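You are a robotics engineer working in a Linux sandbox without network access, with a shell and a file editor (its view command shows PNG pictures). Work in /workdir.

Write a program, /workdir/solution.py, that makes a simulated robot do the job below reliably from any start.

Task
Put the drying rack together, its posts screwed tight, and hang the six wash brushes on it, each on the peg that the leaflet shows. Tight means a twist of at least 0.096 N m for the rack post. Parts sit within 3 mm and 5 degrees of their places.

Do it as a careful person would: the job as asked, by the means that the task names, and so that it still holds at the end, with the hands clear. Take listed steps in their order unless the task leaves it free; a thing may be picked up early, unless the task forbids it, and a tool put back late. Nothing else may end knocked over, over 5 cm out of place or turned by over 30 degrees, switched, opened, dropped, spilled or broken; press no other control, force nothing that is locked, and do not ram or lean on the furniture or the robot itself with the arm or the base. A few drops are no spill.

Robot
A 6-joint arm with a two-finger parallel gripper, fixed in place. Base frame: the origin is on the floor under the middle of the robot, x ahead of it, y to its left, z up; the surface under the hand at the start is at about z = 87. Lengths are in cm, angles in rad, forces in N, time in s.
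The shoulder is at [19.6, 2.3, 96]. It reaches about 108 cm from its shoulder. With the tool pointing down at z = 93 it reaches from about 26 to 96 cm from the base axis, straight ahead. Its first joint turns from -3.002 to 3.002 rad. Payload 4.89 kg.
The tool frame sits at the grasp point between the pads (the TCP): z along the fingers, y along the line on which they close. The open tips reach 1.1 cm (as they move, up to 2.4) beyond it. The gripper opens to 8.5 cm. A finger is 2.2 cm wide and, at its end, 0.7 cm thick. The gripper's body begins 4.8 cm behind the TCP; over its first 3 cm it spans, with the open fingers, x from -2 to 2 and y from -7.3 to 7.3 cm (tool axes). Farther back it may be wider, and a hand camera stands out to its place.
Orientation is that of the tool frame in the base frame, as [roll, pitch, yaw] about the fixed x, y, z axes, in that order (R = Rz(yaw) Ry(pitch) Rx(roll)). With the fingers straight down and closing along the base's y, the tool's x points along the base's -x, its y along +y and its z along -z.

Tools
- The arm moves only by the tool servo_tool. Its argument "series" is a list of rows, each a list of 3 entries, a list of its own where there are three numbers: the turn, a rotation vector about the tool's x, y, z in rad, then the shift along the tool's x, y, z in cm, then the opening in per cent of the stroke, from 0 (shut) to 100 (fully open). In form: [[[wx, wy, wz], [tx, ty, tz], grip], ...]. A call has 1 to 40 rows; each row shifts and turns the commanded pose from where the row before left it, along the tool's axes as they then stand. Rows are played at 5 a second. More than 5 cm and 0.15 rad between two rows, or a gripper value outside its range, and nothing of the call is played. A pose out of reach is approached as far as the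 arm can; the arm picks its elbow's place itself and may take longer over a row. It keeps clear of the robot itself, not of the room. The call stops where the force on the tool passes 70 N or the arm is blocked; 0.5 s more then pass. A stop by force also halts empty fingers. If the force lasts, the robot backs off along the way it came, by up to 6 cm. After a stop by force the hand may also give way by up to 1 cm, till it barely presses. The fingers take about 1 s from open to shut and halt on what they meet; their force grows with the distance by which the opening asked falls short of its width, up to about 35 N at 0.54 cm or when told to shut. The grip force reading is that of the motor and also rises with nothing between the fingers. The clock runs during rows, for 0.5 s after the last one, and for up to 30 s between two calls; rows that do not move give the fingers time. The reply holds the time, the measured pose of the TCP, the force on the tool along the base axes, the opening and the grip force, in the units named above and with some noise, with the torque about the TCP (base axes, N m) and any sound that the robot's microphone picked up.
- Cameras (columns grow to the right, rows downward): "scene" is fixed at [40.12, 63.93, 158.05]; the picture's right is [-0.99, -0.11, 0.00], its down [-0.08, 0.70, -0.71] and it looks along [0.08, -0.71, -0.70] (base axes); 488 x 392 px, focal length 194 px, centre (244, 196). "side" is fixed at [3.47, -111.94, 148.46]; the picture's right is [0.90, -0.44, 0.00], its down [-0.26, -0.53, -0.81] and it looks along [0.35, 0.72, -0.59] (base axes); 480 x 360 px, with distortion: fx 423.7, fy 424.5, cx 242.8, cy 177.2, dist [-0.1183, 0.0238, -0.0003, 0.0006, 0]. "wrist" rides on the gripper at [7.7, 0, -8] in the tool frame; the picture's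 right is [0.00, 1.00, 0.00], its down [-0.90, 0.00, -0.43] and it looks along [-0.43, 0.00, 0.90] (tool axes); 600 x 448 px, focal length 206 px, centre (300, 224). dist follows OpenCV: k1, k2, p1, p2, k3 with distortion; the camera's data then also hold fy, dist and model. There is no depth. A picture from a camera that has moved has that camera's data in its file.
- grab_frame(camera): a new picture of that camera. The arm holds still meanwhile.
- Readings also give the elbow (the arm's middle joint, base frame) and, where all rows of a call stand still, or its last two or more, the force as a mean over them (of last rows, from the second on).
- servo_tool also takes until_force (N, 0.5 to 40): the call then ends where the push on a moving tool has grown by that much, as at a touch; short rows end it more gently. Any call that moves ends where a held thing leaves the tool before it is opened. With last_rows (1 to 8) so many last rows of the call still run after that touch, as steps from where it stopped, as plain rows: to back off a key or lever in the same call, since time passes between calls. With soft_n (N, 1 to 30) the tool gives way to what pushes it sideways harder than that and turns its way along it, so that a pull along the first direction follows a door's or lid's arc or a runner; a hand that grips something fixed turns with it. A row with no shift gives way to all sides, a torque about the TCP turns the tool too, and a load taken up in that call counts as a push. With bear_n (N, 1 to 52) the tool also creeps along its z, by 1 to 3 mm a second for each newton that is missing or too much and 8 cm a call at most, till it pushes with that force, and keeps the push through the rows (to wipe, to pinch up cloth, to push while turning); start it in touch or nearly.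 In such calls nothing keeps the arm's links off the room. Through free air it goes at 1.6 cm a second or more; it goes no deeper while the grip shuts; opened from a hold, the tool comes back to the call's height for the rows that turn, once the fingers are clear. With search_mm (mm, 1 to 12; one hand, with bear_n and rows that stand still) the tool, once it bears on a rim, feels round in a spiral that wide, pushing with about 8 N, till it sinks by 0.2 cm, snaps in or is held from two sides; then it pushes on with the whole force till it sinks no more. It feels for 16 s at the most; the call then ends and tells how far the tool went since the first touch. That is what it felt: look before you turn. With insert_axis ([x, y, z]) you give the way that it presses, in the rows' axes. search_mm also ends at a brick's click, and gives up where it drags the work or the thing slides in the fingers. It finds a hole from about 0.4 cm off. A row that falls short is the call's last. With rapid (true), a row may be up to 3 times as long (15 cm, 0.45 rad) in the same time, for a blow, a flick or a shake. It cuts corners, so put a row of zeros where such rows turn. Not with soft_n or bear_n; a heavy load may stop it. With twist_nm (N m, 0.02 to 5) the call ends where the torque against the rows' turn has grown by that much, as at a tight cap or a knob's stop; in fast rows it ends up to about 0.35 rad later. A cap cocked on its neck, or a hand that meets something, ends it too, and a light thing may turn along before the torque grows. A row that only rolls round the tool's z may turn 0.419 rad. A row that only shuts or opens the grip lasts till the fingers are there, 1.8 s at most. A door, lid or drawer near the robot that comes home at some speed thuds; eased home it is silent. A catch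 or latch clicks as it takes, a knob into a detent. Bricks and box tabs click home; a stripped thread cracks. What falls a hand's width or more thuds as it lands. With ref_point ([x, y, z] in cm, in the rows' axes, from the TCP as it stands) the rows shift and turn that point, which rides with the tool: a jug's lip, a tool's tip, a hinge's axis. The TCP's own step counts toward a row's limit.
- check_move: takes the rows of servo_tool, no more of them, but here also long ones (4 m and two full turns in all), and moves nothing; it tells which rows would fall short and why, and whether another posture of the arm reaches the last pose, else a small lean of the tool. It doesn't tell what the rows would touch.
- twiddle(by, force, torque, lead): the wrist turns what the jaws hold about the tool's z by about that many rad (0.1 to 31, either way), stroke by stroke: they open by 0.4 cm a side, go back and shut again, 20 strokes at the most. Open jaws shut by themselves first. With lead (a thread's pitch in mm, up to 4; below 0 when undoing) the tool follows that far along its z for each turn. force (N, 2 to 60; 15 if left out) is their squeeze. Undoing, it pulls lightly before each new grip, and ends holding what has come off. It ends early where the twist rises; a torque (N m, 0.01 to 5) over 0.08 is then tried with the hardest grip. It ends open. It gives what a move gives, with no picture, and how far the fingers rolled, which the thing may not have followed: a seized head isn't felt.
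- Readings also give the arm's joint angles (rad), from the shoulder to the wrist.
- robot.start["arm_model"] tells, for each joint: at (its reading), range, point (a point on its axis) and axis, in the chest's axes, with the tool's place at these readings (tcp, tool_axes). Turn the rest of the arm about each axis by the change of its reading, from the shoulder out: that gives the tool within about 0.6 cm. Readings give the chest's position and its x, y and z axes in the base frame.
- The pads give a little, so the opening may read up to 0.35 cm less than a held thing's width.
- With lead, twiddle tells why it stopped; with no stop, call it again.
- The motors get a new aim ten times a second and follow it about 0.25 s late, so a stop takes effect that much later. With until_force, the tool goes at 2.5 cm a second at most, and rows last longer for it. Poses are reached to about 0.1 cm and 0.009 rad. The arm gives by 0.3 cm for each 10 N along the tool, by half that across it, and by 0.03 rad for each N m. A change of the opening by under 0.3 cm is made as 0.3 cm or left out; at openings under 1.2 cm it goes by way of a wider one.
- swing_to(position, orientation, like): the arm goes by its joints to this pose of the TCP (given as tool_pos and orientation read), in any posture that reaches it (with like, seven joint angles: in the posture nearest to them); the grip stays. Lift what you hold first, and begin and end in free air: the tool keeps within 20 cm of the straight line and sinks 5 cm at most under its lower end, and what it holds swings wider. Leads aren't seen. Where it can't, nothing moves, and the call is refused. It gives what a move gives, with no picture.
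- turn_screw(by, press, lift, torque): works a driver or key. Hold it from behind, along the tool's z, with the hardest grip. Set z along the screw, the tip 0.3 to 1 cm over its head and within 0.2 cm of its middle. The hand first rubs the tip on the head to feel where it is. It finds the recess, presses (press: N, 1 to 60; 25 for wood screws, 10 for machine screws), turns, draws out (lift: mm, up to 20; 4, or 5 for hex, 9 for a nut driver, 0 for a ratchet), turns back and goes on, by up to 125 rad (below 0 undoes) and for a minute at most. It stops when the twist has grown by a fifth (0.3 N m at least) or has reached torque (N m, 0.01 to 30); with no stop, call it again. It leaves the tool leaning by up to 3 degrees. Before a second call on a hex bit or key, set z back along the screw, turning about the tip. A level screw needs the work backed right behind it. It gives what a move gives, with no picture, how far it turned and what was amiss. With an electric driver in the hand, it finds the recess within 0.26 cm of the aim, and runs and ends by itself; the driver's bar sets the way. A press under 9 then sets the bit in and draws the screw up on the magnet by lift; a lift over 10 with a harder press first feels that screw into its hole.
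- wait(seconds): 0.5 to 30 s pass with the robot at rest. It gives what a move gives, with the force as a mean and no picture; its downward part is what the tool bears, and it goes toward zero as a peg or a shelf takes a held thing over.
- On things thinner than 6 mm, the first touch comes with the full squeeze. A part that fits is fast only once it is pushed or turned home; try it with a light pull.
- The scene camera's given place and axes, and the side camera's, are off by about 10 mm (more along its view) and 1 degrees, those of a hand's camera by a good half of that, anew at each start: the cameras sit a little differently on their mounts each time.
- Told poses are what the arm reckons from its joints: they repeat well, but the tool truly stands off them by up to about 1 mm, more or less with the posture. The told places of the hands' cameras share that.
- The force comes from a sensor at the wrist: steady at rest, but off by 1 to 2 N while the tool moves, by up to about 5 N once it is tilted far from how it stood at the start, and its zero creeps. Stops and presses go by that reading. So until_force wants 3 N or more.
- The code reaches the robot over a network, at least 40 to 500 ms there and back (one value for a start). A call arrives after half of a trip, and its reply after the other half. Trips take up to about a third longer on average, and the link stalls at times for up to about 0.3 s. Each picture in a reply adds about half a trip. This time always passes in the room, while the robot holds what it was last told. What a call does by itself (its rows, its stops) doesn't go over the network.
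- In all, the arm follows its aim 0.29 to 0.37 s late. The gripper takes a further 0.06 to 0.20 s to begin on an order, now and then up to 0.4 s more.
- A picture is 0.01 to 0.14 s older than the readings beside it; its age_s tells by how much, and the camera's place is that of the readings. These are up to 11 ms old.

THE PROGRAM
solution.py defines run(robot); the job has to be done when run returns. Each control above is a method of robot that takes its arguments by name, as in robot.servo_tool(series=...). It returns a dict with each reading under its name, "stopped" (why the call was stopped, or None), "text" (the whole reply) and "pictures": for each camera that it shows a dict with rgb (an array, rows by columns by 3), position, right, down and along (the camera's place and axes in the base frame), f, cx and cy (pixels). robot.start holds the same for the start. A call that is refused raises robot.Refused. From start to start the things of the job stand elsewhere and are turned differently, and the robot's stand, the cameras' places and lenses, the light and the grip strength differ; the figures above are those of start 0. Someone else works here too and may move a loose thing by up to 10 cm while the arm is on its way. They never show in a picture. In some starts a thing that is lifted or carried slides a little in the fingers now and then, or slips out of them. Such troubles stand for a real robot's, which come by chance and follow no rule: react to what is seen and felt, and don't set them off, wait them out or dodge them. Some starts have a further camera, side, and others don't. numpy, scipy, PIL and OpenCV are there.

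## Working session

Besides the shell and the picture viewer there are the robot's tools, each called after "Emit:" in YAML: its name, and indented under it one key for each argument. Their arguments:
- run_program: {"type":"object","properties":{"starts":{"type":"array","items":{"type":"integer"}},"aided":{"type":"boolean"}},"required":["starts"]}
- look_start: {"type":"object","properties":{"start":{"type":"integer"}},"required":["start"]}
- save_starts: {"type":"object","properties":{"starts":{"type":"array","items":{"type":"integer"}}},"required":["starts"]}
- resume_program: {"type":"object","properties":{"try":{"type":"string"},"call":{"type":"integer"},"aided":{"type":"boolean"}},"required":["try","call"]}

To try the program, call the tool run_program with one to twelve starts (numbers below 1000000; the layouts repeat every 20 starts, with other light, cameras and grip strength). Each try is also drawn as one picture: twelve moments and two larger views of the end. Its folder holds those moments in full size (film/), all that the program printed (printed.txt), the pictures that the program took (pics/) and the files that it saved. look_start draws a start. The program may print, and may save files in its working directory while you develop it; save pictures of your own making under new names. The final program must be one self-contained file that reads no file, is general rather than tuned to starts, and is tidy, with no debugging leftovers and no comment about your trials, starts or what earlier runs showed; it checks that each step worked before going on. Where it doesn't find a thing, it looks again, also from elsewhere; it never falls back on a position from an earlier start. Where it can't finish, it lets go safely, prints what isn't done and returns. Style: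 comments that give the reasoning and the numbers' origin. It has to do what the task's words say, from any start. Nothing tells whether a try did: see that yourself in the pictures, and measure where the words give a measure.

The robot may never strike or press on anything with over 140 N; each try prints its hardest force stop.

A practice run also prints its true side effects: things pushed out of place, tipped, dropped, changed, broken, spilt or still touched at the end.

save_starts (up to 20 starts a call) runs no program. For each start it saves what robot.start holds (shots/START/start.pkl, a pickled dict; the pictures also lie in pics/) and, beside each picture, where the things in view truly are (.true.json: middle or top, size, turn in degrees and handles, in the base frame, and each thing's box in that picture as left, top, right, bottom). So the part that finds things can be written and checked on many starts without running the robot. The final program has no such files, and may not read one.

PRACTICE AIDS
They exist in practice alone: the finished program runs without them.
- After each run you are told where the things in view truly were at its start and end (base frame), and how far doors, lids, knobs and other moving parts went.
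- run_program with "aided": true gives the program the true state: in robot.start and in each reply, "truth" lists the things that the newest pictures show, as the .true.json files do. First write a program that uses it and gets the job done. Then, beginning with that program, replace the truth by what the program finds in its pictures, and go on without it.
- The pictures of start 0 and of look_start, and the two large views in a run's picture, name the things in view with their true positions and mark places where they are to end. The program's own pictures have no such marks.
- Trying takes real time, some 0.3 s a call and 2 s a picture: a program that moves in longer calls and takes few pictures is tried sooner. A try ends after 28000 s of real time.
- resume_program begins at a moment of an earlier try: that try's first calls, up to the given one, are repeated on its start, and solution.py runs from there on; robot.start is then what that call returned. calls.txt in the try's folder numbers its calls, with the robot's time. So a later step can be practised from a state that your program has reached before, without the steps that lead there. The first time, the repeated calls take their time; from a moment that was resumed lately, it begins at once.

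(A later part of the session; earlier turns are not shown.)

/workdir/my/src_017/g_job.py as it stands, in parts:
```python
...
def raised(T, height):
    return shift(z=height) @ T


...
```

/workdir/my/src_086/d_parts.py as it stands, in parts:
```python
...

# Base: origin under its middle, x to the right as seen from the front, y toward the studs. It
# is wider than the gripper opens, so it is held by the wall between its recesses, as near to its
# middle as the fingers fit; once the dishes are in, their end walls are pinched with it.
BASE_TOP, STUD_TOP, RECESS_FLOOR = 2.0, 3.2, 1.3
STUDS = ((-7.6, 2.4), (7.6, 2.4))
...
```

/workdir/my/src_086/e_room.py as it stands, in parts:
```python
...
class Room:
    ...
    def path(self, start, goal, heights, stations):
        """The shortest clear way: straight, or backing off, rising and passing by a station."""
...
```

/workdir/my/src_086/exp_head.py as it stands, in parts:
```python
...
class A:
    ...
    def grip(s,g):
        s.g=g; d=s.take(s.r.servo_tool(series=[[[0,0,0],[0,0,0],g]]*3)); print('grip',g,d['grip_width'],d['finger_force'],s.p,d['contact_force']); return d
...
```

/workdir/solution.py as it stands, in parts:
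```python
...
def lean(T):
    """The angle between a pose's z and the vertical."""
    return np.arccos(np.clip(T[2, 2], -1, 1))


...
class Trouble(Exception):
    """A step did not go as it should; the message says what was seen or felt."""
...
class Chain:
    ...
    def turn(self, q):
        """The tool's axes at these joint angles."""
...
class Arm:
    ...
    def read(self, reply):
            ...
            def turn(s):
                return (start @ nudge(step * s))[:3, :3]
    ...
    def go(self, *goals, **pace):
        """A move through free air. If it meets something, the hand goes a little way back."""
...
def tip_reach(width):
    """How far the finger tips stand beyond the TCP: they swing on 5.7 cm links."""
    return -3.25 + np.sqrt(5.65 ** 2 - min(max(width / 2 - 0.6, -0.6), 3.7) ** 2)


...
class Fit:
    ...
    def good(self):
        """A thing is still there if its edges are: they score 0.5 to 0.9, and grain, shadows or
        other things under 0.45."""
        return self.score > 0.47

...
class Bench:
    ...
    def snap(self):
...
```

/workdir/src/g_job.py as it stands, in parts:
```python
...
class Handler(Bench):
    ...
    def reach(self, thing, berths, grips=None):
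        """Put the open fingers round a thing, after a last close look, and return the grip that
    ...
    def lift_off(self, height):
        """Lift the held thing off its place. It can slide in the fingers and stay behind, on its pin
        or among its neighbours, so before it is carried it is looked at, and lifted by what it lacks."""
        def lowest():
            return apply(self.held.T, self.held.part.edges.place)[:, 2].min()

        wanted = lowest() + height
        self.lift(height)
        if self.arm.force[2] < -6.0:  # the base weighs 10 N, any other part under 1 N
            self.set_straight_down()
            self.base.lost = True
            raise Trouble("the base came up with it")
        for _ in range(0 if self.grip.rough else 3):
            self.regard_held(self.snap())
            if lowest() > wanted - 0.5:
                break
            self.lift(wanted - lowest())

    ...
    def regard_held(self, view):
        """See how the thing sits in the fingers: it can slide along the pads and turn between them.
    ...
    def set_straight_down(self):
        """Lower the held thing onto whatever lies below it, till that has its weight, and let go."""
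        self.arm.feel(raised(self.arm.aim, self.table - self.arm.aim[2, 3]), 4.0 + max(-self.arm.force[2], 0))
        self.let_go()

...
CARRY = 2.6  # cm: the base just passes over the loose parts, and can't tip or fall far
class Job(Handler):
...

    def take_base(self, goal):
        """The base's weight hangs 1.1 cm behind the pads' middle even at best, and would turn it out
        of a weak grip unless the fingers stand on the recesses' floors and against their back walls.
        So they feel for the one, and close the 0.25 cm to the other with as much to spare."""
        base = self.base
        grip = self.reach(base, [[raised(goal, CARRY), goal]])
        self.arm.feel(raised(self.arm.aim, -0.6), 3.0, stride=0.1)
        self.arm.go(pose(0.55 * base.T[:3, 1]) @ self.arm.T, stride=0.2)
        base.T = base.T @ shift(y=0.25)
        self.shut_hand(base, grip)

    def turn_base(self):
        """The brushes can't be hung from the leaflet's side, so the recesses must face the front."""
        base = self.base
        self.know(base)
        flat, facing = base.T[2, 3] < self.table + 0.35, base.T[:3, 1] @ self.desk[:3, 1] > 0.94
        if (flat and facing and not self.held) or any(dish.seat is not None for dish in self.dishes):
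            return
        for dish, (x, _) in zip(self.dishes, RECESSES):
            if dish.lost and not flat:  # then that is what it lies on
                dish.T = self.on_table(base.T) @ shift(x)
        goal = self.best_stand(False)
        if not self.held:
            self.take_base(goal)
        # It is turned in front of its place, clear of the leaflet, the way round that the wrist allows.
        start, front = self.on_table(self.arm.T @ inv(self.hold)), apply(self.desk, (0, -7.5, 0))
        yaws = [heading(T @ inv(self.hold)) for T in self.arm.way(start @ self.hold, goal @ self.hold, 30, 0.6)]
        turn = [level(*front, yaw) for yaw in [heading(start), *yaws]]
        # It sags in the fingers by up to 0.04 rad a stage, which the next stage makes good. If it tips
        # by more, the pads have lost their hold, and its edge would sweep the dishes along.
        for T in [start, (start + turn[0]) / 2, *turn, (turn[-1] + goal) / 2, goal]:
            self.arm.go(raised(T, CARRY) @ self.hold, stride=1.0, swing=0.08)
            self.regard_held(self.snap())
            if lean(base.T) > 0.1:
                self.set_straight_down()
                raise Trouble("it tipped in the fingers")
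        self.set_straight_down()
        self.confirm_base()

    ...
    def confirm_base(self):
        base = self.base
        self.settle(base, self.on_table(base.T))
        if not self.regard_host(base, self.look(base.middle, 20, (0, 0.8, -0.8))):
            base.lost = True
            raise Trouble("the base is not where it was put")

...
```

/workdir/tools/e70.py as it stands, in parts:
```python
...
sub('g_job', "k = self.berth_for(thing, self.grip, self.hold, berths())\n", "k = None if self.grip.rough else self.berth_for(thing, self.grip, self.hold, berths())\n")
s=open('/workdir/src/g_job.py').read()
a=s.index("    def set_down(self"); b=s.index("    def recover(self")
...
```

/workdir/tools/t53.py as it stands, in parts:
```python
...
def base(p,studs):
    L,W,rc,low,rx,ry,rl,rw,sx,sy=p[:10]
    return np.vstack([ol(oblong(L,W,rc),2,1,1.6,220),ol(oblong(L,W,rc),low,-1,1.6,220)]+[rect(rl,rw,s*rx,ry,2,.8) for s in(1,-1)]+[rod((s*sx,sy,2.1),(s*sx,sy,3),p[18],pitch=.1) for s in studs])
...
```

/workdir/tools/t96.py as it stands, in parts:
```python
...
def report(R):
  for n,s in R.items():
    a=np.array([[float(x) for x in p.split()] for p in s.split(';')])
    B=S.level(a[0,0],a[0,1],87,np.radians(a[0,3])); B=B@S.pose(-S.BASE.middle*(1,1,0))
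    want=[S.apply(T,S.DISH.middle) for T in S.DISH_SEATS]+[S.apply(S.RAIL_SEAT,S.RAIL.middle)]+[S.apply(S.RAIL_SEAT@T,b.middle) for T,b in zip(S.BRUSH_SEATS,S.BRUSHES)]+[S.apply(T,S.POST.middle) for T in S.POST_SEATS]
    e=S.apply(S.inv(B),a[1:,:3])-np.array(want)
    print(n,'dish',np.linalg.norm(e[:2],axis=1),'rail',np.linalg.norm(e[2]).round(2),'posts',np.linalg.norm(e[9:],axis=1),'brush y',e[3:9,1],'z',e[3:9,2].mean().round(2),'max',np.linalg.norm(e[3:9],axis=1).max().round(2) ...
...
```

View /workdir/start0/pics/000_side.png

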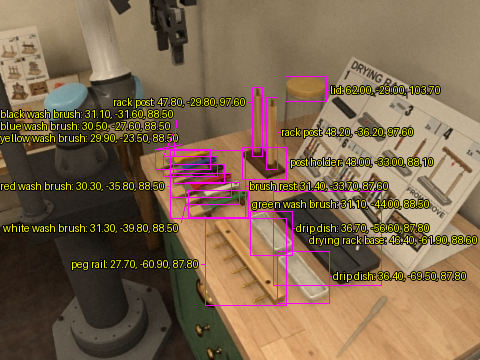

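```bash
cd /workdir && python3 - <<'E'
p='src/g_job.py'; s=open(p).read()
old=s[s.index("        # It sags in the fingers by up to 0.04"):s.index("        self.set_straight_down()\n        self.confirm_base()")]
new='''        # It sags in the fingers by up to 0.04 rad a stage, which the next stage makes good. If it tips by
        # more, its edge would sweep the dishes along; and it soon will if it has slid down by 0.3 cm.
        for T in [start, (start + turn[0]) / 2, *turn, (turn[-1] + goal) / 2, goal]:
            self.arm.go(raised(T, CARRY) @ self.hold, stride=1.0, swing=0.08)
            self.regard_held(self.snap())
            if lean(base.T) > 0.1 or self.hold[2, 3] - tip_reach(self.grip.width) > RECESS_FLOOR + 0.3:
                self.set_straight_down()
                raise Trouble("it slid in the fingers")
'''
s=s.replace(old,new)
old=s[s.index("    def take_base(self, goal):"):s.index("        base = self.base\n        grip = self.reach(")]
new='''    def take_base(self, goal):
        """The base's weight hangs 1.1 cm behind the pads' middle at best, and turns it out of a weak
        grip unless the fingers stand on the recesses' floors and against their back walls. So they
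        feel for the floors, and then go 0.3 cm farther than the walls are, which pushes the base along."""
'''
s=s.replace(old,new)
open(p,'w').write(s)
p='src/d_parts.py'; s=open(p).read()
print(s[s.index("# Base: origin"):s.index("BASE_TOP, STUD_TOP")])
E
sed -n '/def take_base/,/def draw_base/p' src/g_job.py; tools/tidy.sh; cp solution.py my/final_092.py; rm -rf my/src_092; cp -r src my/src_092
```

```text
# Base: origin under its middle, x to the right as seen from the front, y toward the studs. It
# is wider than the gripper opens, so it is held by the wall between its recesses, as near to its
# middle as the fingers fit; once the dishes are in, their end walls are pinched with it.

    def take_base(self, goal):
        """The base's weight hangs 1.1 cm behind the pads' middle at best, and turns it out of a weak
        grip unless the fingers stand on the recesses' floors and against their back walls. So they
        feel for the floors, and then go 0.3 cm farther than the walls are, which pushes the base along."""
        base = self.base
        grip = self.reach(base, [[raised(goal, CARRY), goal]])
        self.arm.feel(raised(self.arm.aim, -0.6), 3.0, stride=0.1)
        self.arm.go(pose(0.55 * base.T[:3, 1]) @ self.arm.T, stride=0.2)
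        base.T = base.T @ shift(y=0.25)
        self.shut_hand(base, grip)

    def turn_base(self):
        """The brushes can't be hung from the leaflet's side, so the recesses must face the front."""
        base = self.base
        self.know(base)
        flat, facing = base.T[2, 3] < self.table + 0.35, base.T[:3, 1] @ self.desk[:3, 1] > 0.94
        if (flat and facing and not self.held) or any(dish.seat is not None for dish in self.dishes):
            return
        for dish, (x, _) in zip(self.dishes, RECESSES):
            if dish.lost and not flat:  # then that is what it lies on
                dish.T = self.on_table(base.T) @ shift(x)
        goal = self.best_stand(False)
        if not self.held:
            self.take_base(goal)
        # It is turned in front of its place, clear of the leaflet, the way round that the wrist allows.
        start, front = self.on_table(self.arm.T @ inv(self.hold)), apply(self.desk, (0, -7.5, 0))
        yaws = [heading(T @ inv(self.hold)) for T in self.arm.way(start @ self.hold, goal @ self.hold, 30, 0.6)]
        turn = [level(*front, yaw) for yaw in [heading(start), *yaws]]
        # It sags in the fingers by up to 0.04 rad a stage, which the next stage makes good. If it tips by
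        # more, its edge would sweep the dishes along; and it soon will if it has slid down by 0.3 cm.
        for T in [start, (start + turn[0]) / 2, *turn, (turn[-1] + goal) / 2, goal]:
            self.arm.go(raised(T, CARRY) @ self.hold, stride=1.0, swing=0.08)
            self.regard_held(self.snap())
            if lean(base.T) > 0.1 or self.hold[2, 3] - tip_reach(self.grip.width) > RECESS_FLOOR + 0.3:
                self.set_straight_down()
                raise Trouble("it slid in the fingers")
        self.set_straight_down()
        self.confirm_base()

    def draw_base(self):
once: [] odd: [] 2207
ca9495ae6b69eb7a47230939a11ed62a  solution.py
```

Emit:
run_program:
  starts: [571,576,579,585,591,596,599,605,560,561,562,563]

```text
start 571: the program ran to its end; ended at 782 s after 301 calls; force stops 0; side effects: none; picture: runs/092_start571/film.png
truly, at the start (base frame, cm): drying rack base middle [78.8, -24.4, 88.6], turned 97.0 degrees; drip dish middle [67.7, -20.5, 87.8], turned -87.0 degrees; drip dish middle [67.6, -36.4, 87.8], turned -90.0 degrees; peg rail middle [57.9, -25.9, 87.8], turned -100.0 degrees; red wash brush middle [60.5, 0.9, 88.5], turned -84.0 degrees; yellow wash brush middle [59.5, 13.2, 88.5], turned -84.0 degrees; green wash brush middle [61.7, -7.2, 88.5], turned -84.0 degrees; blue wash brush middle [60.3, 9.1, 88.5], turned -84.0 degrees; white wash brush middle [61.7, -3.1, 88.5], turned -84.0 degrees; black wash brush middle [61.1, 5.1, 88.5], turned -84.0 degrees; rack post middle [76.3, 3.3, 97.6], turned -94.0 degrees; rack post middle [75.9, -3.1, 97.6], turned -94.0 degrees; dropper middle [70.0, -48.0, 87.7], turned -160.0 degrees
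truly, at the end (base frame, cm): drying rack base middle [78.3, -24.4, 88.6], turned -83.0 degrees; drip dish middle [75.8, -18.9, 89.1], turned -83.0 degrees; drip dish middle [77.4, -30.3, 89.1], turned -83.0 degrees; peg rail middle [79.2, -24.3, 106.6], turned -83.0 degrees; red wash brush middle [76.6, -15.1, 99.6], turned -83.0 degrees; yellow wash brush middle [77.2, -18.8, 99.8], turned -82.0 degrees; green wash brush middle [77.7, -22.6, 100.0], turned -83.0 degrees; blue wash brush middle [78.2, -26.3, 100.2], turned -82.0 degrees; white wash brush middle [78.6, -30.1, 100.4], turned -83.0 degrees; black wash brush middle [79.1, -34.0, 100.6], turned -83.0 degrees; rack post middle [79.8, -16.6, 98.4], turned 96.0 degrees; rack post middle [81.7, -31.6, 98.4], turned 99.0 degrees; drying rack leaflet middle [97.3, -26.5, 100.3], turned -90.0 degrees; post holder middle [76.1, 0.1, 88.1], turned -94.0 degrees; lid middle [92.0, 6.0, 103.7], turned 180.0 degrees; dropper middle [70.0, -48.0, 87.7], turned -160.0 degrees
truly, parts that move: art cupboard drawer slides from 0 (shut) to 445 (open) mm: 0 at the start, 0 to 0 on the way, 0 at the end
The rack is built, and the brushes hang on it.

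start 576: the program ran to its end; ended at 860 s after 310 calls; force stops 0; side effects: none; picture: runs/092_start576/film.png
truly, at the start (base frame, cm): drying rack base middle [58.7, -69.8, 88.6], turned 98.0 degrees; drip dish middle [47.3, -56.9, 87.8], turned -102.0 degrees; drip dish middle [47.6, -73.2, 87.8], turned -80.0 degrees; peg rail middle [37.6, -69.2, 87.8], turned -81.0 degrees; red wash brush middle [41.1, -38.8, 88.5], turned -94.0 degrees; yellow wash brush middle [42.1, -26.6, 88.5], turned -94.0 degrees; green wash brush middle [40.9, -47.0, 88.5], turned -94.0 degrees; blue wash brush middle [42.2, -30.7, 88.5], turned -94.0 degrees; white wash brush middle [41.6, -43.0, 88.5], turned -94.0 degrees; black wash brush middle [42.4, -34.8, 88.5], turned -94.0 degrees; rack post middle [56.1, -41.7, 97.6], turned -95.0 degrees; rack post middle [55.6, -48.1, 97.6], turned -95.0 degrees; brush rest middle [42.4, -36.8, 87.6], turned -94.0 degrees; post holder middle [55.9, -44.9, 88.1], turned -95.0 degrees
truly, at the end (base frame, cm): drying rack base middle [47.5, -63.3, 88.6], turned -82.0 degrees; drip dish middle [45.0, -57.8, 89.1], turned -83.0 degrees; drip dish middle [46.5, -69.2, 89.1], turned -83.0 degrees; peg rail middle [48.4, -63.2, 106.6], turned -82.0 degrees; red wash brush middle [45.8, -53.9, 99.6], turned -83.0 degrees; yellow wash brush middle [46.3, -57.7, 99.8], turned -82.0 degrees; green wash brush middle [46.8, -61.5, 100.0], turned -83.0 degrees; blue wash brush middle [47.4, -65.3, 100.3], turned -83.0 degrees; white wash brush middle [48.0, -69.0, 100.4], turned -82.0 degrees; black wash brush middle [48.2, -72.7, 100.6], turned -83.0 degrees; rack post middle [48.9, -55.4, 98.4], turned 99.0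 degrees; rack post middle [50.9, -70.5, 98.4], turned 101.0 degrees; post holder middle [55.9, -44.9, 88.1], turned -95.0 degrees; brush rest middle [42.4, -36.8, 87.6], turned -94.0 degrees; dropper middle [50.0, -88.0, 87.7], turned -160.0 degrees; drying rack leaflet middle [77.0, -66.9, 100.3], turned -90.0 degrees
truly, parts that move: art cupboard drawer slides from 0 (shut) to 445 (open) mm: 0 at the start, 0 to 0 on the way, 0 at the end
The rack is built, and the brushes hang on it.

start 579: the program ran to its end; ended at 780 s after 301 calls; force stops 0; side effects: none; picture: runs/092_start579/film.png
truly, at the start (base frame, cm): drying rack base middle [50.1, -58.6, 88.6], turned 91.0 degrees; drip dish middle [37.7, -54.5, 87.8], turned -62.0 degrees; drip dish middle [36.0, -68.5, 87.8], turned -63.0 degrees; peg rail middle [26.5, -64.5, 87.8], turned -92.0 degrees; red wash brush middle [33.2, -36.7, 88.5], turned -84.0 degrees; yellow wash brush middle [32.1, -24.5, 88.5], turned -84.0 degrees; green wash brush middle [34.6, -44.8, 88.5], turned -84.0 degrees; blue wash brush middle [32.9, -28.5, 88.5], turned -84.0 degrees; white wash brush middle [34.5, -40.7, 88.5], turned -84.0 degrees; black wash brush middle [33.8, -32.6, 88.5], turned -84.0 degrees; rack post middle [48.3, -29.7, 97.6], turned -99.0 degrees; rack post middle [47.4, -36.1, 97.6], turned -99.0 degrees; lid middle [62.0, -29.0, 103.7], turned -180.0 degrees; glass storage jar middle [62.0, -29.0, 95.2], turned -180.0 degrees; post holder middle [47.8, -32.9, 88.1], turned -99.0 degrees; brush rest middle [34.2, -34.6, 87.6], turned -84.0 degrees
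truly, at the end (base frame, cm): drying rack base middle [49.6, -58.5, 88.6], turned -89.0 degrees; drip dish middle [47.8, -52.8, 89.1], turned -89.0 degrees; drip dish middle [48.1, -64.4, 89.1], turned -89.0 degrees; peg rail middle [50.5, -58.5, 106.6], turned -89.0 degrees; red wash brush middle [49.0, -49.1, 99.6], turned -89.0 degrees; yellow wash brush middle [49.1, -52.8, 99.8], turned -88.0 degrees; green wash brush middle [49.2, -56.6, 100.0], turned -89.0 degrees; blue wash brush middle [49.2, -60.5, 100.2], turned -89.0 degrees; white wash brush middle [49.6, -64.3, 100.4], turned -89.0 degrees; black wash brush middle [49.5, -68.0, 100.6], turned -89.0 degrees; rack post middle [51.9, -50.9, 98.4], turned 92.0 degrees; rack post middle [52.3, -66.1, 98.4], turned 96.0 degrees; drying rack leaflet middle [67.3, -61.5, 100.3], turned -90.0 degrees; lid middle [62.0, -29.0, 103.7], turned -180.0 degrees; brush rest middle [34.2, -34.6, 87.6], turned -84.0 degrees; post holder middle [47.8, -32.9, 88.1], turned -99.0 degrees
The rack is built, and the brushes hang on it.

start 585: the program ran to its end; ended at 798 s after 306 calls; force stops 0; side effects: none; picture: runs/092_start585/film.png
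truly, at the start (base frame, cm): drying rack base middle [43.4, -64.3, 88.6], turned 80.0 degrees; drip dish middle [31.4, -56.3, 87.8], turned -100.0 degrees; drip dish middle [31.0, -71.3, 87.8], turned -89.0 degrees; peg rail middle [22.2, -60.9, 87.8], turned 100.0 degrees; red wash brush middle [27.8, -36.9, 88.5], turned -81.0 degrees; yellow wash brush middle [26.1, -24.7, 88.5], turned -81.0 degrees; green wash brush middle [29.4, -45.0, 88.5], turned -81.0 degrees; blue wash brush middle [27.1, -28.7, 88.5], turned -81.0 degrees; white wash brush middle [29.2, -40.8, 88.5], turned -81.0 degrees; black wash brush middle [28.1, -32.7, 88.5], turned -81.0 degrees; rack post middle [42.8, -28.8, 97.6], turned -96.0 degrees; rack post middle [42.2, -35.2, 97.6], turned -96.0 degrees; brush rest middle [28.6, -34.7, 87.6], turned -81.0 degrees; lid middle [57.0, -29.0, 103.7], turned -180.0 degrees; post holder middle [42.5, -32.0, 88.1], turned -96.0 degrees; glass storage jar middle [57.0, -29.0, 95.2], turned -180.0 degrees
truly, at the end (base frame, cm): drying rack base middle [43.0, -64.1, 88.6], turned -100.0 degrees; drip dish middle [42.3, -58.2, 89.1], turned -100.0 degrees; drip dish middle [40.3, -69.6, 89.1], turned -100.0 degrees; peg rail middle [43.8, -64.3, 106.6], turned -100.0 degrees; red wash brush middle [44.2, -54.6, 99.7], turned -100.0 degrees; yellow wash brush middle [43.5, -58.4, 99.9], turned -100.0 degrees; green wash brush middle [42.8, -62.2, 100.1], turned -100.0 degrees; blue wash brush middle [42.1, -65.9, 100.3], turned -100.0 degrees; white wash brush middle [41.6, -69.7, 100.5], turned -101.0 degrees; black wash brush middle [40.6, -73.4, 100.7], turned -100.0 degrees; rack post middle [46.7, -57.1, 98.4], turned 78.0 degrees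; rack post middle [44.1, -72.1, 98.4], turned 80.0 degrees; drying rack leaflet middle [62.3, -61.5, 100.3], turned -90.0 degrees; dropper middle [35.0, -83.0, 87.7], turned -160.0 degrees; brush rest middle [28.6, -34.7, 87.6], turned -81.0 degrees; lid middle [57.0, -29.0, 103.7], turned -180.0 degrees
truly, parts that move: art cupboard drawer slides from 0 (shut) to 445 (open) mm: 0 at the start, 0 to 0 on the way, 0 at the end
The rack is built, and the brushes hang on it.

start 591: the program ran to its end; ended at 780 s after 290 calls; force stops 0; side effects: none; picture: runs/092_start591/film.png
truly, at the start (base frame, cm): drying rack base middle [78.8, -24.4, 88.6], turned 97.0 degrees; drip dish middle [67.7, -20.5, 87.8], turned -87.0 degrees; drip dish middle [67.6, -36.4, 87.8], turned -90.0 degrees; peg rail middle [57.9, -25.9, 87.8], turned -100.0 degrees; red wash brush middle [60.5, 0.9, 88.5], turned -84.0 degrees; yellow wash brush middle [59.5, 13.2, 88.5], turned -84.0 degrees; green wash brush middle [61.7, -7.2, 88.5], turned -84.0 degrees; blue wash brush middle [60.3, 9.1, 88.5], turned -84.0 degrees; white wash brush middle [61.7, -3.1, 88.5], turned -84.0 degrees; black wash brush middle [61.1, 5.1, 88.5], turned -84.0 degrees; rack post middle [76.3, 3.3, 97.6], turned -94.0 degrees; rack post middle [75.9, -3.1, 97.6], turned -94.0 degrees; dropper middle [70.0, -48.0, 87.7], turned -160.0 degrees; brush rest middle [61.5, 3.1, 87.6], turned -84.0 degrees
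truly, at the end (base frame, cm): drying rack base middle [78.2, -24.4, 88.6], turned -83.0 degrees; drip dish middle [75.9, -18.8, 89.1], turned -83.0 degrees; drip dish middle [77.3, -30.4, 89.1], turned -83.0 degrees; peg rail middle [79.1, -24.2, 106.6], turned -83.0 degrees; red wash brush middle [76.6, -15.0, 99.6], turned -83.0 degrees; yellow wash brush middle [77.3, -18.7, 99.8], turned -83.0 degrees; green wash brush middle [77.5, -22.5, 100.0], turned -83.0 degrees; blue wash brush middle [78.2, -26.3, 100.2], turned -83.0 degrees; white wash brush middle [78.5, -30.0, 100.4], turned -83.0 degrees; black wash brush middle [78.9, -33.8, 100.6], turned -83.0 degrees; rack post middle [79.8, -16.5, 98.4], turned 94.0 degrees; rack post middle [81.6, -31.6, 98.4], turned 101.0 degrees; drying rack leaflet middle [97.3, -26.5, 100.3], turned -90.0 degrees; post holder middle [76.2, 0.1, 88.1], turned -94.0 degrees; lid middle [92.0, 6.0, 103.7], turned 180.0 degrees; dropper middle [70.0, -48.0, 87.7], turned -160.0 degrees
truly, parts that move: art cupboard drawer slides from 0 (shut) to 445 (open) mm: 0 at the start, 0 to 0 on the way, 0 at the end
The rack is built, and the brushes hang on it.

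start 596: the program ran to its end; ended at 891 s after 305 calls; force stops 0; side effects: none; picture: runs/092_start596/film.png
truly, at the start (base frame, cm): drying rack base middle [58.7, -69.8, 88.6], turned 98.0 degrees; drip dish middle [47.3, -56.9, 87.8], turned -102.0 degrees; drip dish middle [47.6, -73.2, 87.8], turned -80.0 degrees; peg rail middle [37.6, -69.2, 87.8], turned -81.0 degrees; red wash brush middle [41.1, -38.8, 88.5], turned -94.0 degrees; yellow wash brush middle [42.1, -26.6, 88.5], turned -94.0 degrees; green wash brush middle [40.9, -47.0, 88.5], turned -94.0 degrees; blue wash brush middle [42.2, -30.7, 88.5], turned -94.0 degrees; white wash brush middle [41.6, -43.0, 88.5], turned -94.0 degrees; black wash brush middle [42.4, -34.8, 88.5], turned -94.0 degrees; rack post middle [56.1, -41.7, 97.6], turned -95.0 degrees; rack post middle [55.6, -48.1, 97.6], turned -95.0 degrees; brush rest middle [42.4, -36.8, 87.6], turned -94.0 degrees
truly, at the end (base frame, cm): drying rack base middle [47.4, -62.6, 88.6], turned -83.0 degrees; drip dish middle [44.9, -57.1, 89.1], turned -82.0 degrees; drip dish middle [46.5, -68.5, 89.1], turned -83.0 degrees; peg rail middle [48.3, -62.5, 106.6], turned -83.0 degrees; red wash brush middle [45.7, -53.2, 99.6], turned -82.0 degrees; yellow wash brush middle [46.4, -57.0, 99.8], turned -83.0 degrees; green wash brush middle [46.9, -60.8, 100.0], turned -83.0 degrees; blue wash brush middle [47.2, -64.6, 100.2], turned -82.0 degrees; white wash brush middle [48.0, -68.3, 100.4], turned -82.0 degrees; black wash brush middle [48.2, -72.0, 100.6], turned -82.0 degrees; rack post middle [48.9, -54.7, 98.4], turned 101.0 degrees; rack post middle [50.8, -69.8, 98.4], turned 93.0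 degrees; post holder middle [55.9, -44.9, 88.1], turned -95.0 degrees; brush rest middle [42.4, -36.8, 87.6], turned -94.0 degrees; dropper middle [50.0, -88.0, 87.7], turned -160.0 degrees; drying rack leaflet middle [77.0, -66.9, 100.3], turned -90.0 degrees
truly, parts that move: art cupboard drawer slides from 0 (shut) to 445 (open) mm: 0 at the start, 0 to 0 on the way, 0 at the end
The rack is built, and the brushes hang on it.

start 599: the program ran to its end; ended at 770 s after 302 calls; force stops 0; side effects: none; picture: runs/092_start599/film.png
truly, at the start (base frame, cm): drying rack base middle [50.1, -58.6, 88.6], turned 91.0 degrees; drip dish middle [37.6, -54.5, 87.8], turned -62.0 degrees; drip dish middle [36.0, -68.5, 87.8], turned -63.0 degrees; peg rail middle [26.5, -64.5, 87.8], turned -92.0 degrees; red wash brush middle [33.2, -36.8, 88.5], turned -84.0 degrees; yellow wash brush middle [32.1, -24.5, 88.5], turned -84.0 degrees; green wash brush middle [34.5, -44.9, 88.5], turned -84.0 degrees; blue wash brush middle [32.9, -28.5, 88.5], turned -84.0 degrees; white wash brush middle [34.5, -40.7, 88.5], turned -84.0 degrees; black wash brush middle [33.8, -32.6, 88.5], turned -84.0 degrees; rack post middle [48.3, -29.8, 97.6], turned -99.0 degrees; rack post middle [47.3, -36.1, 97.6], turned -99.0 degrees
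truly, at the end (base frame, cm): drying rack base middle [49.5, -58.7, 88.6], turned -90.0 degrees; drip dish middle [47.9, -64.5, 89.1], turned -90.0 degrees; drip dish middle [47.8, -52.9, 89.1], turned -90.0 degrees; peg rail middle [50.4, -58.7, 106.6], turned -90.0 degrees; red wash brush middle [49.1, -49.2, 99.6], turned -90.0 degrees; yellow wash brush middle [49.2, -53.0, 99.8], turned -90.0 degrees; green wash brush middle [49.2, -56.8, 100.0], turned -90.0 degrees; blue wash brush middle [49.2, -60.6, 100.2], turned -90.0 degrees; white wash brush middle [49.3, -64.4, 100.4], turned -90.0 degrees; black wash brush middle [49.2, -68.1, 100.6], turned -90.0 degrees; rack post middle [52.0, -51.0, 98.4], turned 90.0 degrees; rack post middle [52.1, -66.2, 98.4], turned 89.0 degrees; drying rack leaflet middle [67.2, -61.5, 100.3], turned -90.0 degrees; lid middle [62.0, -29.0, 103.7], turned 180.0 degrees; brush rest middle [34.2, -34.6, 87.6], turned -84.0 degrees; post holder middle [47.8, -32.9, 88.1], turned -99.0 degrees
truly, parts that move: art cupboard drawer slides from 0 (shut) to 445 (open) mm: 0 at the start, 0 to 0 on the way, 0 at the end
The rack is built, and the brushes hang on it.

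start 605: the program ran to its end; ended at 772 s after 292 calls; force stops 0; side effects: none; picture: runs/092_start605/film.png
truly, at the start (base frame, cm): drying rack base middle [43.4, -64.3, 88.6], turned 80.0 degrees; drip dish middle [31.3, -56.3, 87.8], turned -100.0 degrees; drip dish middle [31.0, -71.4, 87.8], turned -89.0 degrees; peg rail middle [22.2, -60.9, 87.8], turned 100.0 degrees; red wash brush middle [27.7, -36.9, 88.5], turned -81.0 degrees; yellow wash brush middle [26.1, -24.7, 88.5], turned -81.0 degrees; green wash brush middle [29.4, -45.0, 88.5], turned -81.0 degrees; blue wash brush middle [27.1, -28.7, 88.5], turned -81.0 degrees; white wash brush middle [29.1, -40.9, 88.5], turned -81.0 degrees; black wash brush middle [28.1, -32.7, 88.5], turned -81.0 degrees; rack post middle [42.8, -28.8, 97.6], turned -96.0 degrees; rack post middle [42.2, -35.2, 97.6], turned -96.0 degrees; lid middle [57.0, -29.0, 103.7], turned 180.0 degrees; brush rest middle [28.6, -34.7, 87.6], turned -81.0 degrees; post holder middle [42.5, -32.0, 88.1], turned -96.0 degrees; glass storage jar middle [57.0, -29.0, 95.2], turned 180.0 degrees
truly, at the end (base frame, cm): drying rack base middle [42.9, -64.2, 88.6], turned -100.0 degrees; drip dish middle [42.2, -58.2, 89.1], turned -100.0 degrees; drip dish middle [40.2, -69.6, 89.1], turned -100.0 degrees; peg rail middle [43.8, -64.4, 106.6], turned -100.0 degrees; red wash brush middle [44.1, -54.7, 99.6], turned -99.0 degrees; yellow wash brush middle [43.4, -58.5, 99.8], turned -100.0 degrees; green wash brush middle [42.9, -62.3, 100.0], turned -99.0 degrees; blue wash brush middle [42.3, -66.0, 100.2], turned -100.0 degrees; white wash brush middle [41.6, -69.8, 100.4], turned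 -100.0 degrees; black wash brush middle [40.8, -73.4, 100.6], turned -100.0 degrees; rack post middle [46.7, -57.1, 98.4], turned 83.0 degrees; rack post middle [44.0, -72.1, 98.4], turned 84.0 degrees; drying rack leaflet middle [62.2, -61.5, 100.3], turned -90.0 degrees; dropper middle [35.0, -83.0, 87.7], turned -160.0 degrees; brush rest middle [28.6, -34.7, 87.6], turned -81.0 degrees; lid middle [57.0, -29.0, 103.7], turned 180.0 degrees
truly, parts that move: art cupboard drawer slides from 0 (shut) to 445 (open) mm: 0 at the start, 0 to 0 on the way, 0 at the end
The rack is built, and the brushes hang on it.

start 560: the program ran to its end; ended at 715 s after 256 calls; force stops 0; side effects: none; picture: runs/092_start560/film.png
truly, at the start (base frame, cm): drying rack base middle [46.4, -61.9, 88.6], turned -89.0 degrees; drip dish middle [36.7, -56.6, 87.8], turned -89.0 degrees; drip dish middle [36.4, -69.5, 87.8], turned -88.0 degrees; peg rail middle [27.7, -60.9, 87.8], turned -86.0 degrees; red wash brush middle [30.3, -35.8, 88.5], turned -87.0 degrees; yellow wash brush middle [29.9, -23.5, 88.5], turned -87.0 degrees; green wash brush middle [31.0, -44.0, 88.5], turned -87.0 degrees; blue wash brush middle [30.5, -27.6, 88.5], turned -87.0 degrees; white wash brush middle [31.3, -39.9, 88.5], turned -87.0 degrees; black wash brush middle [31.1, -31.7, 88.5], turned -87.0 degrees; rack post middle [47.8, -29.8, 97.6], turned -86.0 degrees; rack post middle [48.2, -36.2, 97.6], turned -86.0 degrees; lid middle [62.0, -29.0, 103.7], turned 180.0 degrees; glass storage jar middle [62.0, -29.0, 95.2], turned 180.0 degrees; post holder middle [48.0, -33.0, 88.1], turned -86.0 degrees; brush rest middle [31.4, -33.7, 87.6], turned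 -87.0 degrees
truly, at the end (base frame, cm): drying rack base middle [46.4, -61.8, 88.6], turned -89.0 degrees; drip dish middle [44.6, -56.1, 89.1], turned -89.0 degrees; drip dish middle [44.9, -67.7, 89.1], turned -89.0 degrees; peg rail middle [47.3, -61.8, 106.6], turned -89.0 degrees; red wash brush middle [45.9, -52.4, 99.6], turned -89.0 degrees; yellow wash brush middle [46.1, -56.2, 99.8], turned -89.0 degrees; green wash brush middle [46.1, -60.0, 100.0], turned -89.0 degrees; blue wash brush middle [46.1, -63.7, 100.2], turned -89.0 degrees; white wash brush middle [46.3, -67.5, 100.4], turned -89.0 degrees; black wash brush middle [46.2, -71.3, 100.6], turned -89.0 degrees; rack post middle [48.8, -54.2, 98.4], turned 96.0 degrees; rack post middle [49.1, -69.4, 98.4], turned 100.0 degrees; drying rack leaflet middle [64.0, -57.6, 100.3], turned -90.0 degrees; dropper middle [40.0, -83.0, 87.7], turned -160.0 degrees; brush rest middle [31.4, -33.7, 87.6], turned -87.0 degrees; post holder middle [48.0, -33.0, 88.1], turned -86.0 degrees
truly, parts that move: art cupboard drawer slides from 0 (shut) to 445 (open) mm: 0 at the start, 0 to 0 on the way, 0 at the end
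The rack is built, and the brushes hang on it.

start 561: the program ran to its end; ended at 716 s after 274 calls; force stops 0; side effects: none; picture: runs/092_start561/film.png
truly, at the start (base frame, cm): drying rack base middle [43.5, -54.7, 88.6], turned -89.0 degrees; drip dish middle [32.7, -51.1, 87.8], turned -77.0 degrees; drip dish middle [30.1, -66.1, 87.8], turned -98.0 degrees; peg rail middle [20.7, -55.8, 87.8], turned -94.0 degrees; red wash brush middle [26.5, -31.8, 88.5], turned -94.0 degrees; yellow wash brush middle [27.6, -19.6, 88.5], turned -94.0 degrees; green wash brush middle [26.3, -40.0, 88.5], turned -94.0 degrees; blue wash brush middle [27.7, -23.7, 88.5], turned -94.0 degrees; white wash brush middle [27.0, -36.0, 88.5], turned -94.0 degrees; black wash brush middle [27.8, -27.8, 88.5], turned -94.0 degrees; rack post middle [40.7, -25.4, 97.6], turned -73.0 degrees; rack post middle [42.6, -31.5, 97.6], turned -73.0 degrees
truly, at the end (base frame, cm): drying rack base middle [43.5, -54.7, 88.6], turned -89.0 degrees; drip dish middle [41.7, -49.0, 89.1], turned -88.0 degrees; drip dish middle [42.0, -60.6, 89.1], turned -89.0 degrees; peg rail middle [44.4, -54.7, 106.6], turned -89.0 degrees; red wash brush middle [43.0, -45.2, 99.6], turned -89.0 degrees; yellow wash brush middle [43.0, -49.0, 99.8], turned -89.0 degrees; green wash brush middle [43.1, -52.8, 100.0], turned -89.0 degrees; blue wash brush middle [43.2, -56.7, 100.2], turned -89.0 degrees; white wash brush middle [43.4, -60.4, 100.4], turned -87.0 degrees; black wash brush middle [43.3, -64.2, 100.6], turned -89.0 degrees; rack post middle [45.8, -47.1, 98.4], turned 115.0 degrees; rack post middle [46.2, -62.3, 98.4], turned 108.0 degrees; drying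 rack leaflet middle [60.9, -59.1, 100.3], turned -87.0 degrees; brush rest middle [27.8, -29.9, 87.6], turned -94.0 degrees; post holder middle [41.7, -28.4, 88.1], turned -73.0 degrees; lid middle [57.0, -24.0, 103.7], turned 180.0 degrees
truly, parts that move: art cupboard drawer slides from 0 (shut) to 445 (open) mm: 0 at the start, 0 to 0 on the way, 0 at the end
The rack is built, and the brushes hang on it.

start 562: the program ran to its end; ended at 706 s after 260 calls; force stops 0; side effects: none; picture: runs/092_start562/film.png
truly, at the start (base frame, cm): drying rack base middle [54.7, -66.8, 88.6], turned -96.0 degrees; drip dish middle [43.3, -60.8, 87.8], turned -103.0 degrees; drip dish middle [44.8, -73.8, 87.8], turned -92.0 degrees; peg rail middle [32.7, -66.9, 87.8], turned -89.0 degrees; red wash brush middle [36.2, -38.1, 88.5], turned -102.0 degrees; yellow wash brush middle [38.9, -26.1, 88.5], turned -102.0 degrees; green wash brush middle [34.9, -46.2, 88.5], turned -102.0 degrees; blue wash brush middle [38.5, -30.2, 88.5], turned -102.0 degrees; white wash brush middle [36.2, -42.2, 88.5], turned -102.0 degrees; black wash brush middle [38.1, -34.2, 88.5], turned -102.0 degrees; rack post middle [55.0, -39.7, 97.6], turned -117.0 degrees; rack post middle [52.1, -45.4, 97.6], turned -117.0 degrees; lid middle [67.0, -34.0, 103.7], turned 180.0 degrees; glass storage jar middle [67.0, -34.0, 95.2], turned 180.0 degrees; brush rest middle [37.8, -36.3, 87.6], turned -102.0 degrees; post holder middle [53.6, -42.6, 88.1], turned -117.0 degrees
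truly, at the end (base frame, cm): drying rack base middle [47.4, -63.1, 88.6], turned -96.0 degrees; drip dish middle [46.2, -57.2, 89.1], turned -96.0 degrees; drip dish middle [45.1, -68.6, 89.1], turned -96.0 degrees; peg rail middle [48.3, -63.2, 106.6], turned -96.0 degrees; red wash brush middle [48.0, -53.6, 99.6], turned -96.0 degrees; yellow wash brush middle [47.6, -57.4, 99.8], turned -96.0 degrees; green wash brush middle [47.2, -61.1, 100.0], turned -95.0 degrees; blue wash brush middle [46.8, -64.9, 100.2], turned -96.0 degrees; white wash brush middle [46.5, -68.7, 100.4], turned -96.0 degrees; black wash brush middle [45.9, -72.4, 100.6], turned -96.0 degrees; rack post middle [50.6, -55.7, 98.4], turned 62.0 degrees; rack post middle [49.1, -70.9, 98.4], turned 60.0 degrees; post holder middle [53.6, -42.6, 88.1], turned -117.0 degrees; brush rest middle [37.8, -36.3, 87.6], turned -102.0 degrees; drying rack leaflet middle [72.2, -66.5, 100.3], turned -90.0 degrees; lid middle [67.0, -34.0, 103.7], turned 180.0 degrees
truly, parts that move: art cupboard drawer slides from 0 (shut) to 445 (open) mm: 0 at the start, 0 to 0 on the way, 0 at the end
The rack is built, and the brushes hang on it.

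start 563: the program ran to its end; ended at 705 s after 265 calls; force stops 0; side effects: none; picture: runs/092_start563/film.png
truly, at the start (base frame, cm): drying rack base middle [47.2, -70.2, 88.6], turned -99.0 degrees; drip dish middle [35.9, -57.8, 87.8], turned -96.0 degrees; drip dish middle [35.7, -74.0, 87.8], turned -83.0 degrees; peg rail middle [27.8, -73.6, 87.8], turned -89.0 degrees; red wash brush middle [32.6, -40.4, 88.5], turned -89.0 degrees; yellow wash brush middle [32.7, -28.1, 88.5], turned -89.0 degrees; green wash brush middle [33.1, -48.6, 88.5], turned -89.0 degrees; blue wash brush middle [33.1, -32.2, 88.5], turned -89.0 degrees; white wash brush middle [33.5, -44.5, 88.5], turned -89.0 degrees; black wash brush middle [33.6, -36.3, 88.5], turned -89.0 degrees; rack post middle [45.3, -34.3, 97.6], turned -86.0 degrees; rack post middle [45.7, -40.7, 97.6], turned -86.0 degrees; lid middle [62.0, -34.0, 103.7], turned -180.0 degrees; glass storage jar middle [62.0, -34.0, 95.2], turned -180.0 degrees; post holder middle [45.5, -37.5, 88.1], turned -86.0 degrees; brush rest middle [33.8, -38.3, 87.6], turned -89.0 degrees
truly, at the end (base frame, cm): drying rack base middle [44.7, -65.0, 88.6], turned -100.0 degrees; drip dish middle [44.0, -59.1, 89.1], turned -100.0 degrees; drip dish middle [42.1, -70.4, 89.1], turned -100.0 degrees; peg rail middle [45.6, -65.2, 106.6], turned -100.0 degrees; red wash brush middle [46.0, -55.6, 99.6], turned -99.0 degrees; yellow wash brush middle [45.3, -59.3, 99.8], turned -99.0 degrees; green wash brush middle [44.7, -63.2, 100.1], turned -100.0 degrees; blue wash brush middle [44.0, -66.8, 100.2], turned -99.0 degrees; white wash brush middle [43.6, -70.7, 100.4], turned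 -100.0 degrees; black wash brush middle [42.8, -74.3, 100.6], turned -100.0 degrees; rack post middle [48.5, -57.9, 98.4], turned 84.0 degrees; rack post middle [45.9, -72.9, 98.4], turned 88.0 degrees; drying rack leaflet middle [66.0, -66.9, 100.3], turned -91.0 degrees; brush rest middle [33.8, -38.3, 87.6], turned -89.0 degrees; post holder middle [45.5, -37.5, 88.1], turned -86.0 degrees; lid middle [62.0, -34.0, 103.7], turned -180.0 degrees
truly, parts that move: art cupboard drawer slides from 0 (shut) to 445 (open) mm: 0 at the start, 0 to 0 on the way, 0 at the end
The rack is built, and the brushes hang on it.
```

```bash
cd /workdir && cat > tools/t_092.py <<'E'
import sys
sys.path.insert(0,'/workdir/tools')
from t96 import report
R={
571:"78.3 -24.4 88.6 -83;75.8 -18.9 89.1 -83;77.4 -30.3 89.1 -83;79.2 -24.3 106.6 -83;76.6 -15.1 99.6 -83;77.2 -18.8 99.8 -82;77.7 -22.6 100.0 -83;78.2 -26.3 100.2 -82;78.6 -30.1 100.4 -83;79.1 -34.0 100.6 -83;79.8 -16.6 98.4 0;81.7 -31.6 98.4 0",
576:"47.5 -63.3 88.6 -82;45.0 -57.8 89.1 -83;46.5 -69.2 89.1 -83;48.4 -63.2 106.6 -82;45.8 -53.9 99.6 -83;46.3 -57.7 99.8 -82;46.8 -61.5 100.0 -83;47.4 -65.3 100.3 -83;48.0 -69.0 100.4 -82;48.2 -72.7 100.6 -83;48.9 -55.4 98.4 0;50.9 -70.5 98.4 0",
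579:"49.6 -58.5 88.6 -89;47.8 -52.8 89.1 -89;48.1 -64.4 89.1 -89;50.5 -58.5 106.6 -89;49.0 -49.1 99.6 -89;49.1 -52.8 99.8 -88;49.2 -56.6 100.0 -89;49.2 -60.5 100.2 -89;49.6 -64.3 100.4 -89;49.5 -68.0 100.6 -89;51.9 -50.9 98.4 0;52.3 -66.1 98.4 0",
585:"43.0 -64.1 88.6 -100;42.3 -58.2 89.1 -100;40.3 -69.6 89.1 -100;43.8 -64.3 106.6 -100;44.2 -54.6 99.7 -100;43.5 -58.4 99.9 -100;42.8 -62.2 100.1 -100;42.1 -65.9 100.3 -100;41.6 -69.7 100.5 -101;40.6 -73.4 100.7 -100;46.7 -57.1 98.4 0;44.1 -72.1 98.4 0",
591:"78.2 -24.4 88.6 -83;75.9 -18.8 89.1 -83;77.3 -30.4 89.1 -83;79.1 -24.2 106.6 -83;76.6 -15.0 99.6 -83;77.3 -18.7 99.8 -83;77.5 -22.5 100.0 -83;78.2 -26.3 100.2 -83;78.5 -30.0 100.4 -83;78.9 -33.8 100.6 -83;79.8 -16.5 98.4 0;81.6 -31.6 98.4 0",
596:"47.4 -62.6 88.6 -83;44.9 -57.1 89.1 -82;46.5 -68.5 89.1 -83;48.3 -62.5 106.6 -83;45.7 -53.2 99.6 -82;46.4 -57.0 99.8 -83;46.9 -60.8 100.0 -83;47.2 -64.6 100.2 -82;48.0 -68.3 100.4 -82;48.2 -72.0 100.6 -82;48.9 -54.7 98.4 0;50.8 -69.8 98.4 0",
599:"49.5 -58.7 88.6 -90;47.8 -52.9 89.1 -90;47.9 -64.5 89.1 -90;50.4 -58.7 106.6 -90;49.1 -49.2 99.6 -90;49.2 -53.0 99.8 -90;49.2 -56.8 100.0 -90;49.2 -60.6 100.2 -90;49.3 -64.4 100.4 -90;49.2 -68.1 100.6 -90;52.0 -51.0 98.4 0;52.1 -66.2 98.4 0",
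605:"42.9 -64.2 88.6 -100;42.2 -58.2 89.1 -100;40.2 -69.6 89.1 -100;43.8 -64.4 106.6 -100;44.1 -54.7 99.6 -99;43.4 -58.5 99.8 -100;42.9 -62.3 100.0 -99;42.3 -66.0 100.2 -100;41.6 -69.8 100.4 -100;40.8 -73.4 100.6 -100;46.7 -57.1 98.4 0;44.0 -72.1 98.4 0",
560:"46.4 -61.8 88.6 -89;44.6 -56.1 89.1 -89;44.9 -67.7 89.1 -89;47.3 -61.8 106.6 -89;45.9 -52.4 99.6 -89;46.1 -56.2 99.8 -89;46.1 -60.0 100.0 -89;46.1 -63.7 100.2 -89;46.3 -67.5 100.4 -89;46.2 -71.3 100.6 -89;48.8 -54.2 98.4 0;49.1 -69.4 98.4 0",
561:"43.5 -54.7 88.6 -89;41.7 -49.0 89.1 -88;42.0 -60.6 89.1 -89;44.4 -54.7 106.6 -89;43.0 -45.2 99.6 -89;43.0 -49.0 99.8 -89;43.1 -52.8 100.0 -89;43.2 -56.7 100.2 -89;43.4 -60.4 100.4 -87;43.3 -64.2 100.6 -89;45.8 -47.1 98.4 0;46.2 -62.3 98.4 0",
562:"47.4 -63.1 88.6 -96;46.2 -57.2 89.1 -96;45.1 -68.6 89.1 -96;48.3 -63.2 106.6 -96;48.0 -53.6 99.6 -96;47.6 -57.4 99.8 -96;47.2 -61.1 100.0 -95;46.8 -64.9 100.2 -96;46.5 -68.7 100.4 -96;45.9 -72.4 100.6 -96;50.6 -55.7 98.4 0;49.1 -70.9 98.4 0",
563:"44.7 -65.0 88.6 -100;44.0 -59.1 89.1 -100;42.1 -70.4 89.1 -100;45.6 -65.2 106.6 -100;46.0 -55.6 99.6 -99;45.3 -59.3 99.8 -99;44.7 -63.2 100.1 -100;44.0 -66.8 100.2 -99;43.6 -70.7 100.4 -100;42.8 -74.3 100.6 -100;48.5 -57.9 98.4 0;45.9 -72.9 98.4 0",
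}
report(R)
E
python3 tools/t_092.py
```

```text
571 dish [0.13 0.11] rail 0.06 posts [0.06 0.1 ] brush y [-0.08  0.06  0.09  0.14  0.07  0.09] z -0.37 max 0.4 yaw 1.0
576 dish [0.05 0.16] rail 0.06 posts [0.09 0.04] brush y [ 0.09  0.06  0.03  0.09  0.17 -0.15] z -0.35 max 0.41 yaw 1.0
579 dish [0.09 0.13] rail 0.05 posts [0.05 0.17] brush y [0.03 0.07 0.1  0.04 0.37 0.2 ] z -0.37 max 0.53 yaw 1.0
585 dish [0.12 0.1 ] rail 0.06 posts [0.07 0.11] brush y [ 0.   -0.03 -0.06 -0.1   0.06 -0.28] z -0.27 max 0.4 yaw 1.0
591 dish [0.12 0.1 ] rail 0.11 posts [0.16 0.1 ] brush y [0.03 0.27 0.01 0.24 0.09 0.02] z -0.37 max 0.46 yaw 0.0
596 dish [0.13 0.11] rail 0.06 posts [0.08 0.1 ] brush y [-0.07  0.16  0.19  0.03  0.37  0.12] z -0.37 max 0.52 yaw 1.0
599 dish [0.05 0.11] rail 0.05 posts [0.14 0.22] brush y [0.07 0.17 0.17 0.17 0.27 0.17] z -0.37 max 0.46 yaw 0.0
605 dish [0.06 0.06] rail 0.08 posts [0.12 0.06] brush y [ 0.   -0.03  0.14  0.19  0.16 -0.  ] z -0.37 max 0.42 yaw 1.0
560 dish [0.09 0.13] rail 0.05 posts [0.14 0.17] brush y [0.13 0.27 0.2  0.14 0.27 0.1 ] z -0.37 max 0.47 yaw 0.0
561 dish [0.09 0.13] rail 0.05 posts [0.05 0.17] brush y [0.14 0.07 0.1  0.14 0.27 0.1 ] z -0.37 max 0.46 yaw 2.0
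562 dish [0.13 0.1 ] rail 0.06 posts [0.09 0.11] brush y [ 0.07  0.07  0.06  0.06  0.16 -0.05] z -0.37 max 0.4 yaw 1.0
563 dish [0.12 0.1 ] rail 0.08 posts [0.12 0.16] brush y [0.12 0.07 0.16 0.09 0.38 0.21] z -0.35 max 0.54 yaw 1.0
```

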